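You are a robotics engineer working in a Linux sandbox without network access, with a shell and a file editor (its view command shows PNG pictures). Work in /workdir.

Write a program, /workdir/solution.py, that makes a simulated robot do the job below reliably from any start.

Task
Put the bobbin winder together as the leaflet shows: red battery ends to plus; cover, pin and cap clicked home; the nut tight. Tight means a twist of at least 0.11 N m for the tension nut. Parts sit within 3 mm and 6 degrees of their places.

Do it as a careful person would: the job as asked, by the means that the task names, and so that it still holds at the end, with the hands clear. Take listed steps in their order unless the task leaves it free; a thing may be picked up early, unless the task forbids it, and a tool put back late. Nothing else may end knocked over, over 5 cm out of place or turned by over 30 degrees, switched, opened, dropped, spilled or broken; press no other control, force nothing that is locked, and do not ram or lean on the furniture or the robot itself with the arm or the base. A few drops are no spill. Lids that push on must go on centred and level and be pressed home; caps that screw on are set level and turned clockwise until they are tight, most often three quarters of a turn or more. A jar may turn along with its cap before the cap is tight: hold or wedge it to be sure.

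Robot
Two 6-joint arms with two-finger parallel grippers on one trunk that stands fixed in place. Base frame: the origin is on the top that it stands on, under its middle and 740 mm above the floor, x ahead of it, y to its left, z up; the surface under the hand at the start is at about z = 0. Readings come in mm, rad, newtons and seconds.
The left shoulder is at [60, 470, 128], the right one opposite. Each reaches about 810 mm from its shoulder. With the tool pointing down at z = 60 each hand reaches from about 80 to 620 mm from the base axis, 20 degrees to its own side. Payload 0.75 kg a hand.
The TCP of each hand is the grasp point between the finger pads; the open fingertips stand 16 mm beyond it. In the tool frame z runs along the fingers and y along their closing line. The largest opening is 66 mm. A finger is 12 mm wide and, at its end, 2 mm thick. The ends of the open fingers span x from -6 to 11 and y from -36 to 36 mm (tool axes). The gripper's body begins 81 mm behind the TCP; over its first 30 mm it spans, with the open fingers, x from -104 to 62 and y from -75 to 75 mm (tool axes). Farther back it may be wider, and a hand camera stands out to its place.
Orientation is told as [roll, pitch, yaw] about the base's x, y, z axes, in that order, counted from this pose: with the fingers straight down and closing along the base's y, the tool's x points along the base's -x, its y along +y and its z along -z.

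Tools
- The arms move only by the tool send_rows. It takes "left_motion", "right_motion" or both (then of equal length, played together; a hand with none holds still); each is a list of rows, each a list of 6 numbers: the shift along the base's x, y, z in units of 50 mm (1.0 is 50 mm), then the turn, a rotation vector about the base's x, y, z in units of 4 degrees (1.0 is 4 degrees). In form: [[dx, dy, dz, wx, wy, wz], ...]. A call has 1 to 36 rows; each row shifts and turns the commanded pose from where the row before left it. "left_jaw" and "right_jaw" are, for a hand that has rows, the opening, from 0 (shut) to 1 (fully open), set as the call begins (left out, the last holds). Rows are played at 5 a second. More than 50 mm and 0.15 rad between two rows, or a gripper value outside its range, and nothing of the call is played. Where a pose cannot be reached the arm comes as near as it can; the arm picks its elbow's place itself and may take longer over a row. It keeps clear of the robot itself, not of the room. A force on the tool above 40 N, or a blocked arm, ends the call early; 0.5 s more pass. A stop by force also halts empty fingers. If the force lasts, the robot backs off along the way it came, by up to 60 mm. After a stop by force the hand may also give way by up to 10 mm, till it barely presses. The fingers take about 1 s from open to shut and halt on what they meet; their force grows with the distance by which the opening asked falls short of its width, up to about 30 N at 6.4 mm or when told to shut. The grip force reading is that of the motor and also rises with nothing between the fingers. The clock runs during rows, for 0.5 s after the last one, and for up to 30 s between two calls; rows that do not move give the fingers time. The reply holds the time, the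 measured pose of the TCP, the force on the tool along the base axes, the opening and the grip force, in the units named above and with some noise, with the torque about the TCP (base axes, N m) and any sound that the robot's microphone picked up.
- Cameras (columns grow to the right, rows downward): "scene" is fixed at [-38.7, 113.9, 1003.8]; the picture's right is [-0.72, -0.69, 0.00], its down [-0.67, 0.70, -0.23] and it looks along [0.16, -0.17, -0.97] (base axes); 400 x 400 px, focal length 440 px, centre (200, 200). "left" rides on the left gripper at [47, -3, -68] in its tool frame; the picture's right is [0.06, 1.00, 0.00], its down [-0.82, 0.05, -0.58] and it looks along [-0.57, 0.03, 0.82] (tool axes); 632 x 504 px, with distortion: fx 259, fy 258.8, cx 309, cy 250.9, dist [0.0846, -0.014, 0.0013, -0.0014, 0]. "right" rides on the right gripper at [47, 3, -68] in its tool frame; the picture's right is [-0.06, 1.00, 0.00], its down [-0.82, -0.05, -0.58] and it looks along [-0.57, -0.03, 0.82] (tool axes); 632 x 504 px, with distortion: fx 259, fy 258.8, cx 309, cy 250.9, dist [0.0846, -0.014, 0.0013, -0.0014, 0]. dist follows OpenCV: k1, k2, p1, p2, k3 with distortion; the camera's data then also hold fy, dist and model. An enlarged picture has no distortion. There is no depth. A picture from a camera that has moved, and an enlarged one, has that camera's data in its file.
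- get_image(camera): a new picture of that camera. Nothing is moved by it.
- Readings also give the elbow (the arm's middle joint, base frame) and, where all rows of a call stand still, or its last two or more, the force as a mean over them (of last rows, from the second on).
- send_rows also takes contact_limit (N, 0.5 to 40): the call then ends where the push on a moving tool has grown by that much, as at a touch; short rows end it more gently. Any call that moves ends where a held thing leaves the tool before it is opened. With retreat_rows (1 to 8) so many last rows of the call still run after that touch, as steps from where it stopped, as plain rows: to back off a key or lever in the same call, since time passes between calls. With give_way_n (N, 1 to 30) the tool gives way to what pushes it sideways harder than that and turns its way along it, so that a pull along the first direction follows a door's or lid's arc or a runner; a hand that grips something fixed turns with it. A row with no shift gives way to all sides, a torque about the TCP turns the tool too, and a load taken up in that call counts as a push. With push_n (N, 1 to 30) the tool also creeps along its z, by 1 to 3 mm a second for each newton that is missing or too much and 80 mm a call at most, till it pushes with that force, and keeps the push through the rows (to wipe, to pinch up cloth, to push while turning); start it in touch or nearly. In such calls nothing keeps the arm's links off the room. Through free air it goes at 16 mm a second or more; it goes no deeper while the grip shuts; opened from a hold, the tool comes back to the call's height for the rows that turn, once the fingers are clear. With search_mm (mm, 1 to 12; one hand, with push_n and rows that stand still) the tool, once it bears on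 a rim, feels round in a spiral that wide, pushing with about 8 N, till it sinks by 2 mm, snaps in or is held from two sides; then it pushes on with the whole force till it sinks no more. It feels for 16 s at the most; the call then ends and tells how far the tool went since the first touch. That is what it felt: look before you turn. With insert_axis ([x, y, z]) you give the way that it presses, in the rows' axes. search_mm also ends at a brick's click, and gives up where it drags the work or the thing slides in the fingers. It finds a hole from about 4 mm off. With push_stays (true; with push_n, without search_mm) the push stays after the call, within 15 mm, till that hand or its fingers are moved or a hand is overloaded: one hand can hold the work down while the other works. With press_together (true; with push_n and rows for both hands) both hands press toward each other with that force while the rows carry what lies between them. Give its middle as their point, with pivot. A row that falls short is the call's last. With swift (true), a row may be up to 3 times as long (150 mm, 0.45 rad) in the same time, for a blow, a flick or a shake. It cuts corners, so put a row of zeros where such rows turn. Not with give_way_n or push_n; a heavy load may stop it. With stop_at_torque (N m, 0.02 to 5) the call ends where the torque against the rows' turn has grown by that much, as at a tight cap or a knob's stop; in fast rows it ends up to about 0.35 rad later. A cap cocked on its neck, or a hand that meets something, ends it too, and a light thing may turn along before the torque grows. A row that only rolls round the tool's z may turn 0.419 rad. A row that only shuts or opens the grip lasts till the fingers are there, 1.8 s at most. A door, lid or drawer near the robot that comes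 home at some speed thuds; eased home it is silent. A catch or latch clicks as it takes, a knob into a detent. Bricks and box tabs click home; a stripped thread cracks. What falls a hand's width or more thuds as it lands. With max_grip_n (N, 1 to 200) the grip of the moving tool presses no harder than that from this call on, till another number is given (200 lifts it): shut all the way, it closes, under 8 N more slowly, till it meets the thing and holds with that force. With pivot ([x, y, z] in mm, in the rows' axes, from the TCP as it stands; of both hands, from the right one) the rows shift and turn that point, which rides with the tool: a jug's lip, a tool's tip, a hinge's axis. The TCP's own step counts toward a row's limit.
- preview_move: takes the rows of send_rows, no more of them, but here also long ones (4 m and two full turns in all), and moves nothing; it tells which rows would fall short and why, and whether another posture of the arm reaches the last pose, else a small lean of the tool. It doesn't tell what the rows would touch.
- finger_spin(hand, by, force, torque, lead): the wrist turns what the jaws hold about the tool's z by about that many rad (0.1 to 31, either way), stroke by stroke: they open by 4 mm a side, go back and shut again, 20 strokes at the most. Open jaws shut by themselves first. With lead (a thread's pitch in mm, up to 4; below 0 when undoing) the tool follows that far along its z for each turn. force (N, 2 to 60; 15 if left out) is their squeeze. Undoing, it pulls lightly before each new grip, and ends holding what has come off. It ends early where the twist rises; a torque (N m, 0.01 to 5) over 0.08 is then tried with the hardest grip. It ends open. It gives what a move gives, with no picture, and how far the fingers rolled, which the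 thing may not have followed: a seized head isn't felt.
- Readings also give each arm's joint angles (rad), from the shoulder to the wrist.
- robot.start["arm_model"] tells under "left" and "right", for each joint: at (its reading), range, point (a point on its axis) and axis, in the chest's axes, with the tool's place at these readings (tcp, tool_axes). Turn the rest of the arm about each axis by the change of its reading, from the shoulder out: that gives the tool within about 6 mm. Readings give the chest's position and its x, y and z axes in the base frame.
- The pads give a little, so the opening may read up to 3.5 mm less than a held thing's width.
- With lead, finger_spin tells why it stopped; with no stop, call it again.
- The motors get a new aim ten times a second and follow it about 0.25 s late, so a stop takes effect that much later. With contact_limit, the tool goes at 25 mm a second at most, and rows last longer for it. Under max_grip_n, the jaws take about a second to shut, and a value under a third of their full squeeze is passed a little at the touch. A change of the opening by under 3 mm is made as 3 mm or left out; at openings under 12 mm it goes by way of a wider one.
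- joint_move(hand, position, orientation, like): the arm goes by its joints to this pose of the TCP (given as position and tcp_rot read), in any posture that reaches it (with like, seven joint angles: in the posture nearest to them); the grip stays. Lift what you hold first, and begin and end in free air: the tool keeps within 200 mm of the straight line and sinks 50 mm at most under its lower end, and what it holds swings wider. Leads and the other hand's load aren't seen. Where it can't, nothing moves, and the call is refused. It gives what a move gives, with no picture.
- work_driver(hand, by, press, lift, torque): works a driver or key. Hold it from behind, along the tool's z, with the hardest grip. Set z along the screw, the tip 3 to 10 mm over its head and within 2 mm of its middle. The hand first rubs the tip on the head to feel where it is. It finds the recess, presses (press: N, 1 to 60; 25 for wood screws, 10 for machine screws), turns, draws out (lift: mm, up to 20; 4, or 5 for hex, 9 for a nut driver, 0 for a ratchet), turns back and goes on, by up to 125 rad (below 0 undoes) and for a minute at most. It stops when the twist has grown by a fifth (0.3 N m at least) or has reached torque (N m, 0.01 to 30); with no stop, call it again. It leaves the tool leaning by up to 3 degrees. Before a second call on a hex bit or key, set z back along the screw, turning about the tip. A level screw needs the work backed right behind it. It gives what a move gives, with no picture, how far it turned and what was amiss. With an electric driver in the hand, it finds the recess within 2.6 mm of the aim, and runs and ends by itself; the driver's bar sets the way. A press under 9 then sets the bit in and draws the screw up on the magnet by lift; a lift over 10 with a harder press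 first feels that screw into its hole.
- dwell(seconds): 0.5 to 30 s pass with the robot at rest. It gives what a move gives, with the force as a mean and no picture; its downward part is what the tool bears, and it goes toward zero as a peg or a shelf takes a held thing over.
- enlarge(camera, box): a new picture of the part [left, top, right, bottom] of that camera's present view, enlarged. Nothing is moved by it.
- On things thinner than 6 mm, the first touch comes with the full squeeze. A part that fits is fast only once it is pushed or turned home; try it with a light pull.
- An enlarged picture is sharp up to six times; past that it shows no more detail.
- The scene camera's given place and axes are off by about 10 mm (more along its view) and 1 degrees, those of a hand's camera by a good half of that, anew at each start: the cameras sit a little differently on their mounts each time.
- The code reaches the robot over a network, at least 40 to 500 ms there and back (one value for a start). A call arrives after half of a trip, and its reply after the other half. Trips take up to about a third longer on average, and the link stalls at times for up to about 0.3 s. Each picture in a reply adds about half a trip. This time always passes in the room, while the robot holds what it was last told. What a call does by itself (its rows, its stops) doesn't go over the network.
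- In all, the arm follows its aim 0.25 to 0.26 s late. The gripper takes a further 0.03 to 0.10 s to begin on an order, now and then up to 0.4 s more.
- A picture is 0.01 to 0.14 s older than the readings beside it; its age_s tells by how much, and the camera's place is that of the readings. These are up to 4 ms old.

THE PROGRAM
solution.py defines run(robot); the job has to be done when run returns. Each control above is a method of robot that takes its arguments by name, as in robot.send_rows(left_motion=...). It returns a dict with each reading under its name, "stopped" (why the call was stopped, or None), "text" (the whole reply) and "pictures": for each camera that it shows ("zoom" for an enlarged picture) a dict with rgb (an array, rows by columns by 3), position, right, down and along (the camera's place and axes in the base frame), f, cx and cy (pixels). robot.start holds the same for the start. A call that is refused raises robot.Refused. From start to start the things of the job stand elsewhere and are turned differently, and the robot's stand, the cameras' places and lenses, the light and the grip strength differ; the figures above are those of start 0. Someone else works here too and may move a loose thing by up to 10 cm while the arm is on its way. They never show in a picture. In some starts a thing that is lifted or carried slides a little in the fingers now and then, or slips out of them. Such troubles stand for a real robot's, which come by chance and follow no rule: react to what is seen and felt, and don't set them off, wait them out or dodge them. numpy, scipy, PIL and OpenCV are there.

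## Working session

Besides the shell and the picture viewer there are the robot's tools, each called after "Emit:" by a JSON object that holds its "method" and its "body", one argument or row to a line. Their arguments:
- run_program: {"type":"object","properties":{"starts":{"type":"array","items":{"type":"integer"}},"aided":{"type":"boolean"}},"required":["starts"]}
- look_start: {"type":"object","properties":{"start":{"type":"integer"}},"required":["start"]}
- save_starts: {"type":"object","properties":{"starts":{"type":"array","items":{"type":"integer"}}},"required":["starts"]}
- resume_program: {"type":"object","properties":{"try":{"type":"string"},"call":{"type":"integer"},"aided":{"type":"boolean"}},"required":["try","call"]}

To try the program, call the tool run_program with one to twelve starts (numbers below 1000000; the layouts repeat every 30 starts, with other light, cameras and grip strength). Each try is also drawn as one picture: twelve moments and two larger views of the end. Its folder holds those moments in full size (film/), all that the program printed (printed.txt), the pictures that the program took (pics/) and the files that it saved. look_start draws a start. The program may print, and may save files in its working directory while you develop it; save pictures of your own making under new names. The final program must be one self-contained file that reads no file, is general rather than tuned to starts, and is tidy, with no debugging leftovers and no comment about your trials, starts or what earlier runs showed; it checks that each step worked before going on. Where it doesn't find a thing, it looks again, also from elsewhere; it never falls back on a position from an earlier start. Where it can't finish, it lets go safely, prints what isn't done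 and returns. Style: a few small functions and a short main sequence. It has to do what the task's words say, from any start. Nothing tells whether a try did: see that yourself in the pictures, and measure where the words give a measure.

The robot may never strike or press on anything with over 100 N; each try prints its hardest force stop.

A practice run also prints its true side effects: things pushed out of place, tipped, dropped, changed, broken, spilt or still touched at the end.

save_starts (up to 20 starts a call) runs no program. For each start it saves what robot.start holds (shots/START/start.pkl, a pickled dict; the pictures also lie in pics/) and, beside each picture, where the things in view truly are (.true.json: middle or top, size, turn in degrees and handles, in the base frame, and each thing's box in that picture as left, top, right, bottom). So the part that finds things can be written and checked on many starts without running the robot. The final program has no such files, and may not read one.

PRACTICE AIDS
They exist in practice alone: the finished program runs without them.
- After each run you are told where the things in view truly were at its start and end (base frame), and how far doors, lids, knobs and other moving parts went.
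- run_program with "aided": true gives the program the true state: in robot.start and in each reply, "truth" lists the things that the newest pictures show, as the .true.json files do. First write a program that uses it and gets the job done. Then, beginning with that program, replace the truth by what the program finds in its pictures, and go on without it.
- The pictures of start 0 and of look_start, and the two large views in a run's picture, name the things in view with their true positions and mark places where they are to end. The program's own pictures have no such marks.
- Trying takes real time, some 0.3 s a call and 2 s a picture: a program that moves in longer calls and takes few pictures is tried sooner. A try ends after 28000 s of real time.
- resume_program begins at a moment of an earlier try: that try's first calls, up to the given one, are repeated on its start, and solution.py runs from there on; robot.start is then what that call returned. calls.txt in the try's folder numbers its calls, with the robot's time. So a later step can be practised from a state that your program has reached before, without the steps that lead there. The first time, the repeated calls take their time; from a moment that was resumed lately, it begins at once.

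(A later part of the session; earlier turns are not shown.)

View /workdir/view/m145.png

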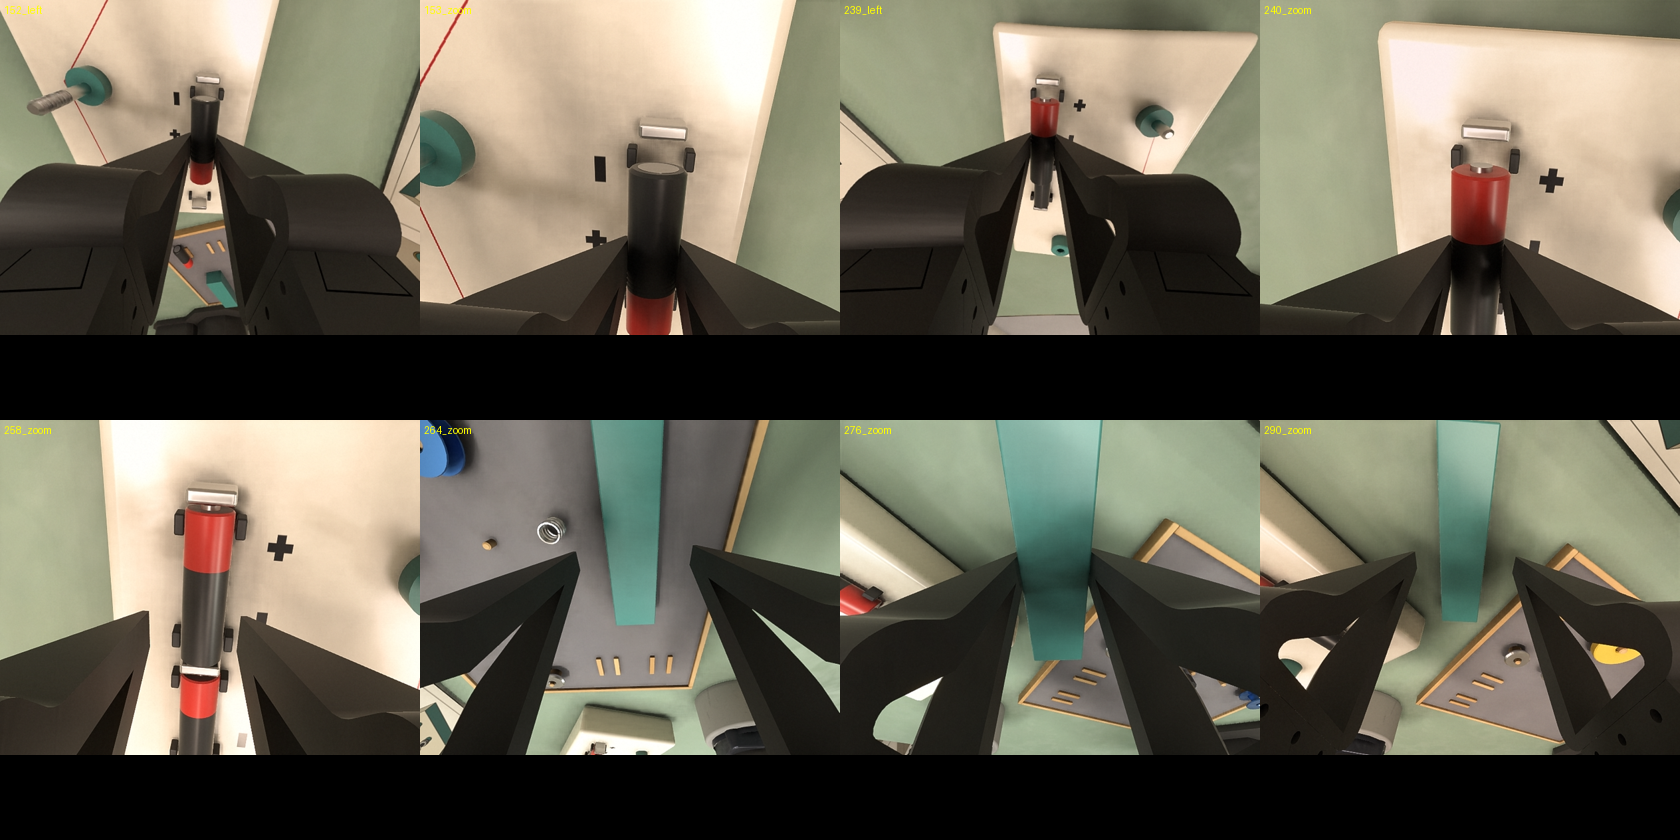

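```bash
cd /workdir && for s in 145 147; do echo == $s; grep -n -i "stop\|left the\|slip\|block" runs/044_start$s/calls.txt | cut -c1-220 | head -20; done; sed -n 150,170p runs/044_start145/calls.txt | cut -c1-200; grep -n "was stopped" -B8 -A3 solution.py | head -60; cmp solution.py runs/044_start145/solution.py && echo same
```

```text
== 145
== 147
150 276.8 s send_rows
151 277.8 s joint_move
152 278.1 s enlarge
153 279.6 s send_rows
154 281.2 s send_rows
155 283.4 s send_rows
156 284.5 s send_rows
157 286.5 s send_rows
158 288.9 s send_rows
159 292.5 s send_rows
160 294.1 s send_rows
161 295.9 s send_rows
162 297.1 s send_rows
163 302.4 s send_rows
164 306.8 s send_rows
165 307.9 s joint_move
166 308.2 s enlarge
167 316.8 s send_rows
168 317.9 s joint_move
169 318.2 s enlarge
170 319.6 s send_rows
579-            options[self.name + "_jaw"] = float(np.clip(opening / OPEN, 0, 1))
580-        for first in range(0, len(rows), 36):
581-            try:
582-                self.read(self.robot.send_rows(**{self.name + "_motion": rows[first:first + 36]}, **options))
583-            except self.robot.Refused as refusal:
584-                raise Setback(f"the {self.name} arm refused a move ({refusal})") from refusal
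585-            if self.reply["stopped"] or "short" in self.reply["text"]:
586-                self.aim = self.joints
587:                raise Setback(f"the {self.name} arm was stopped")
588-        self.aim = aims[-1]
589-
590-    def follow(self, path, opening=None, **options):
same
```

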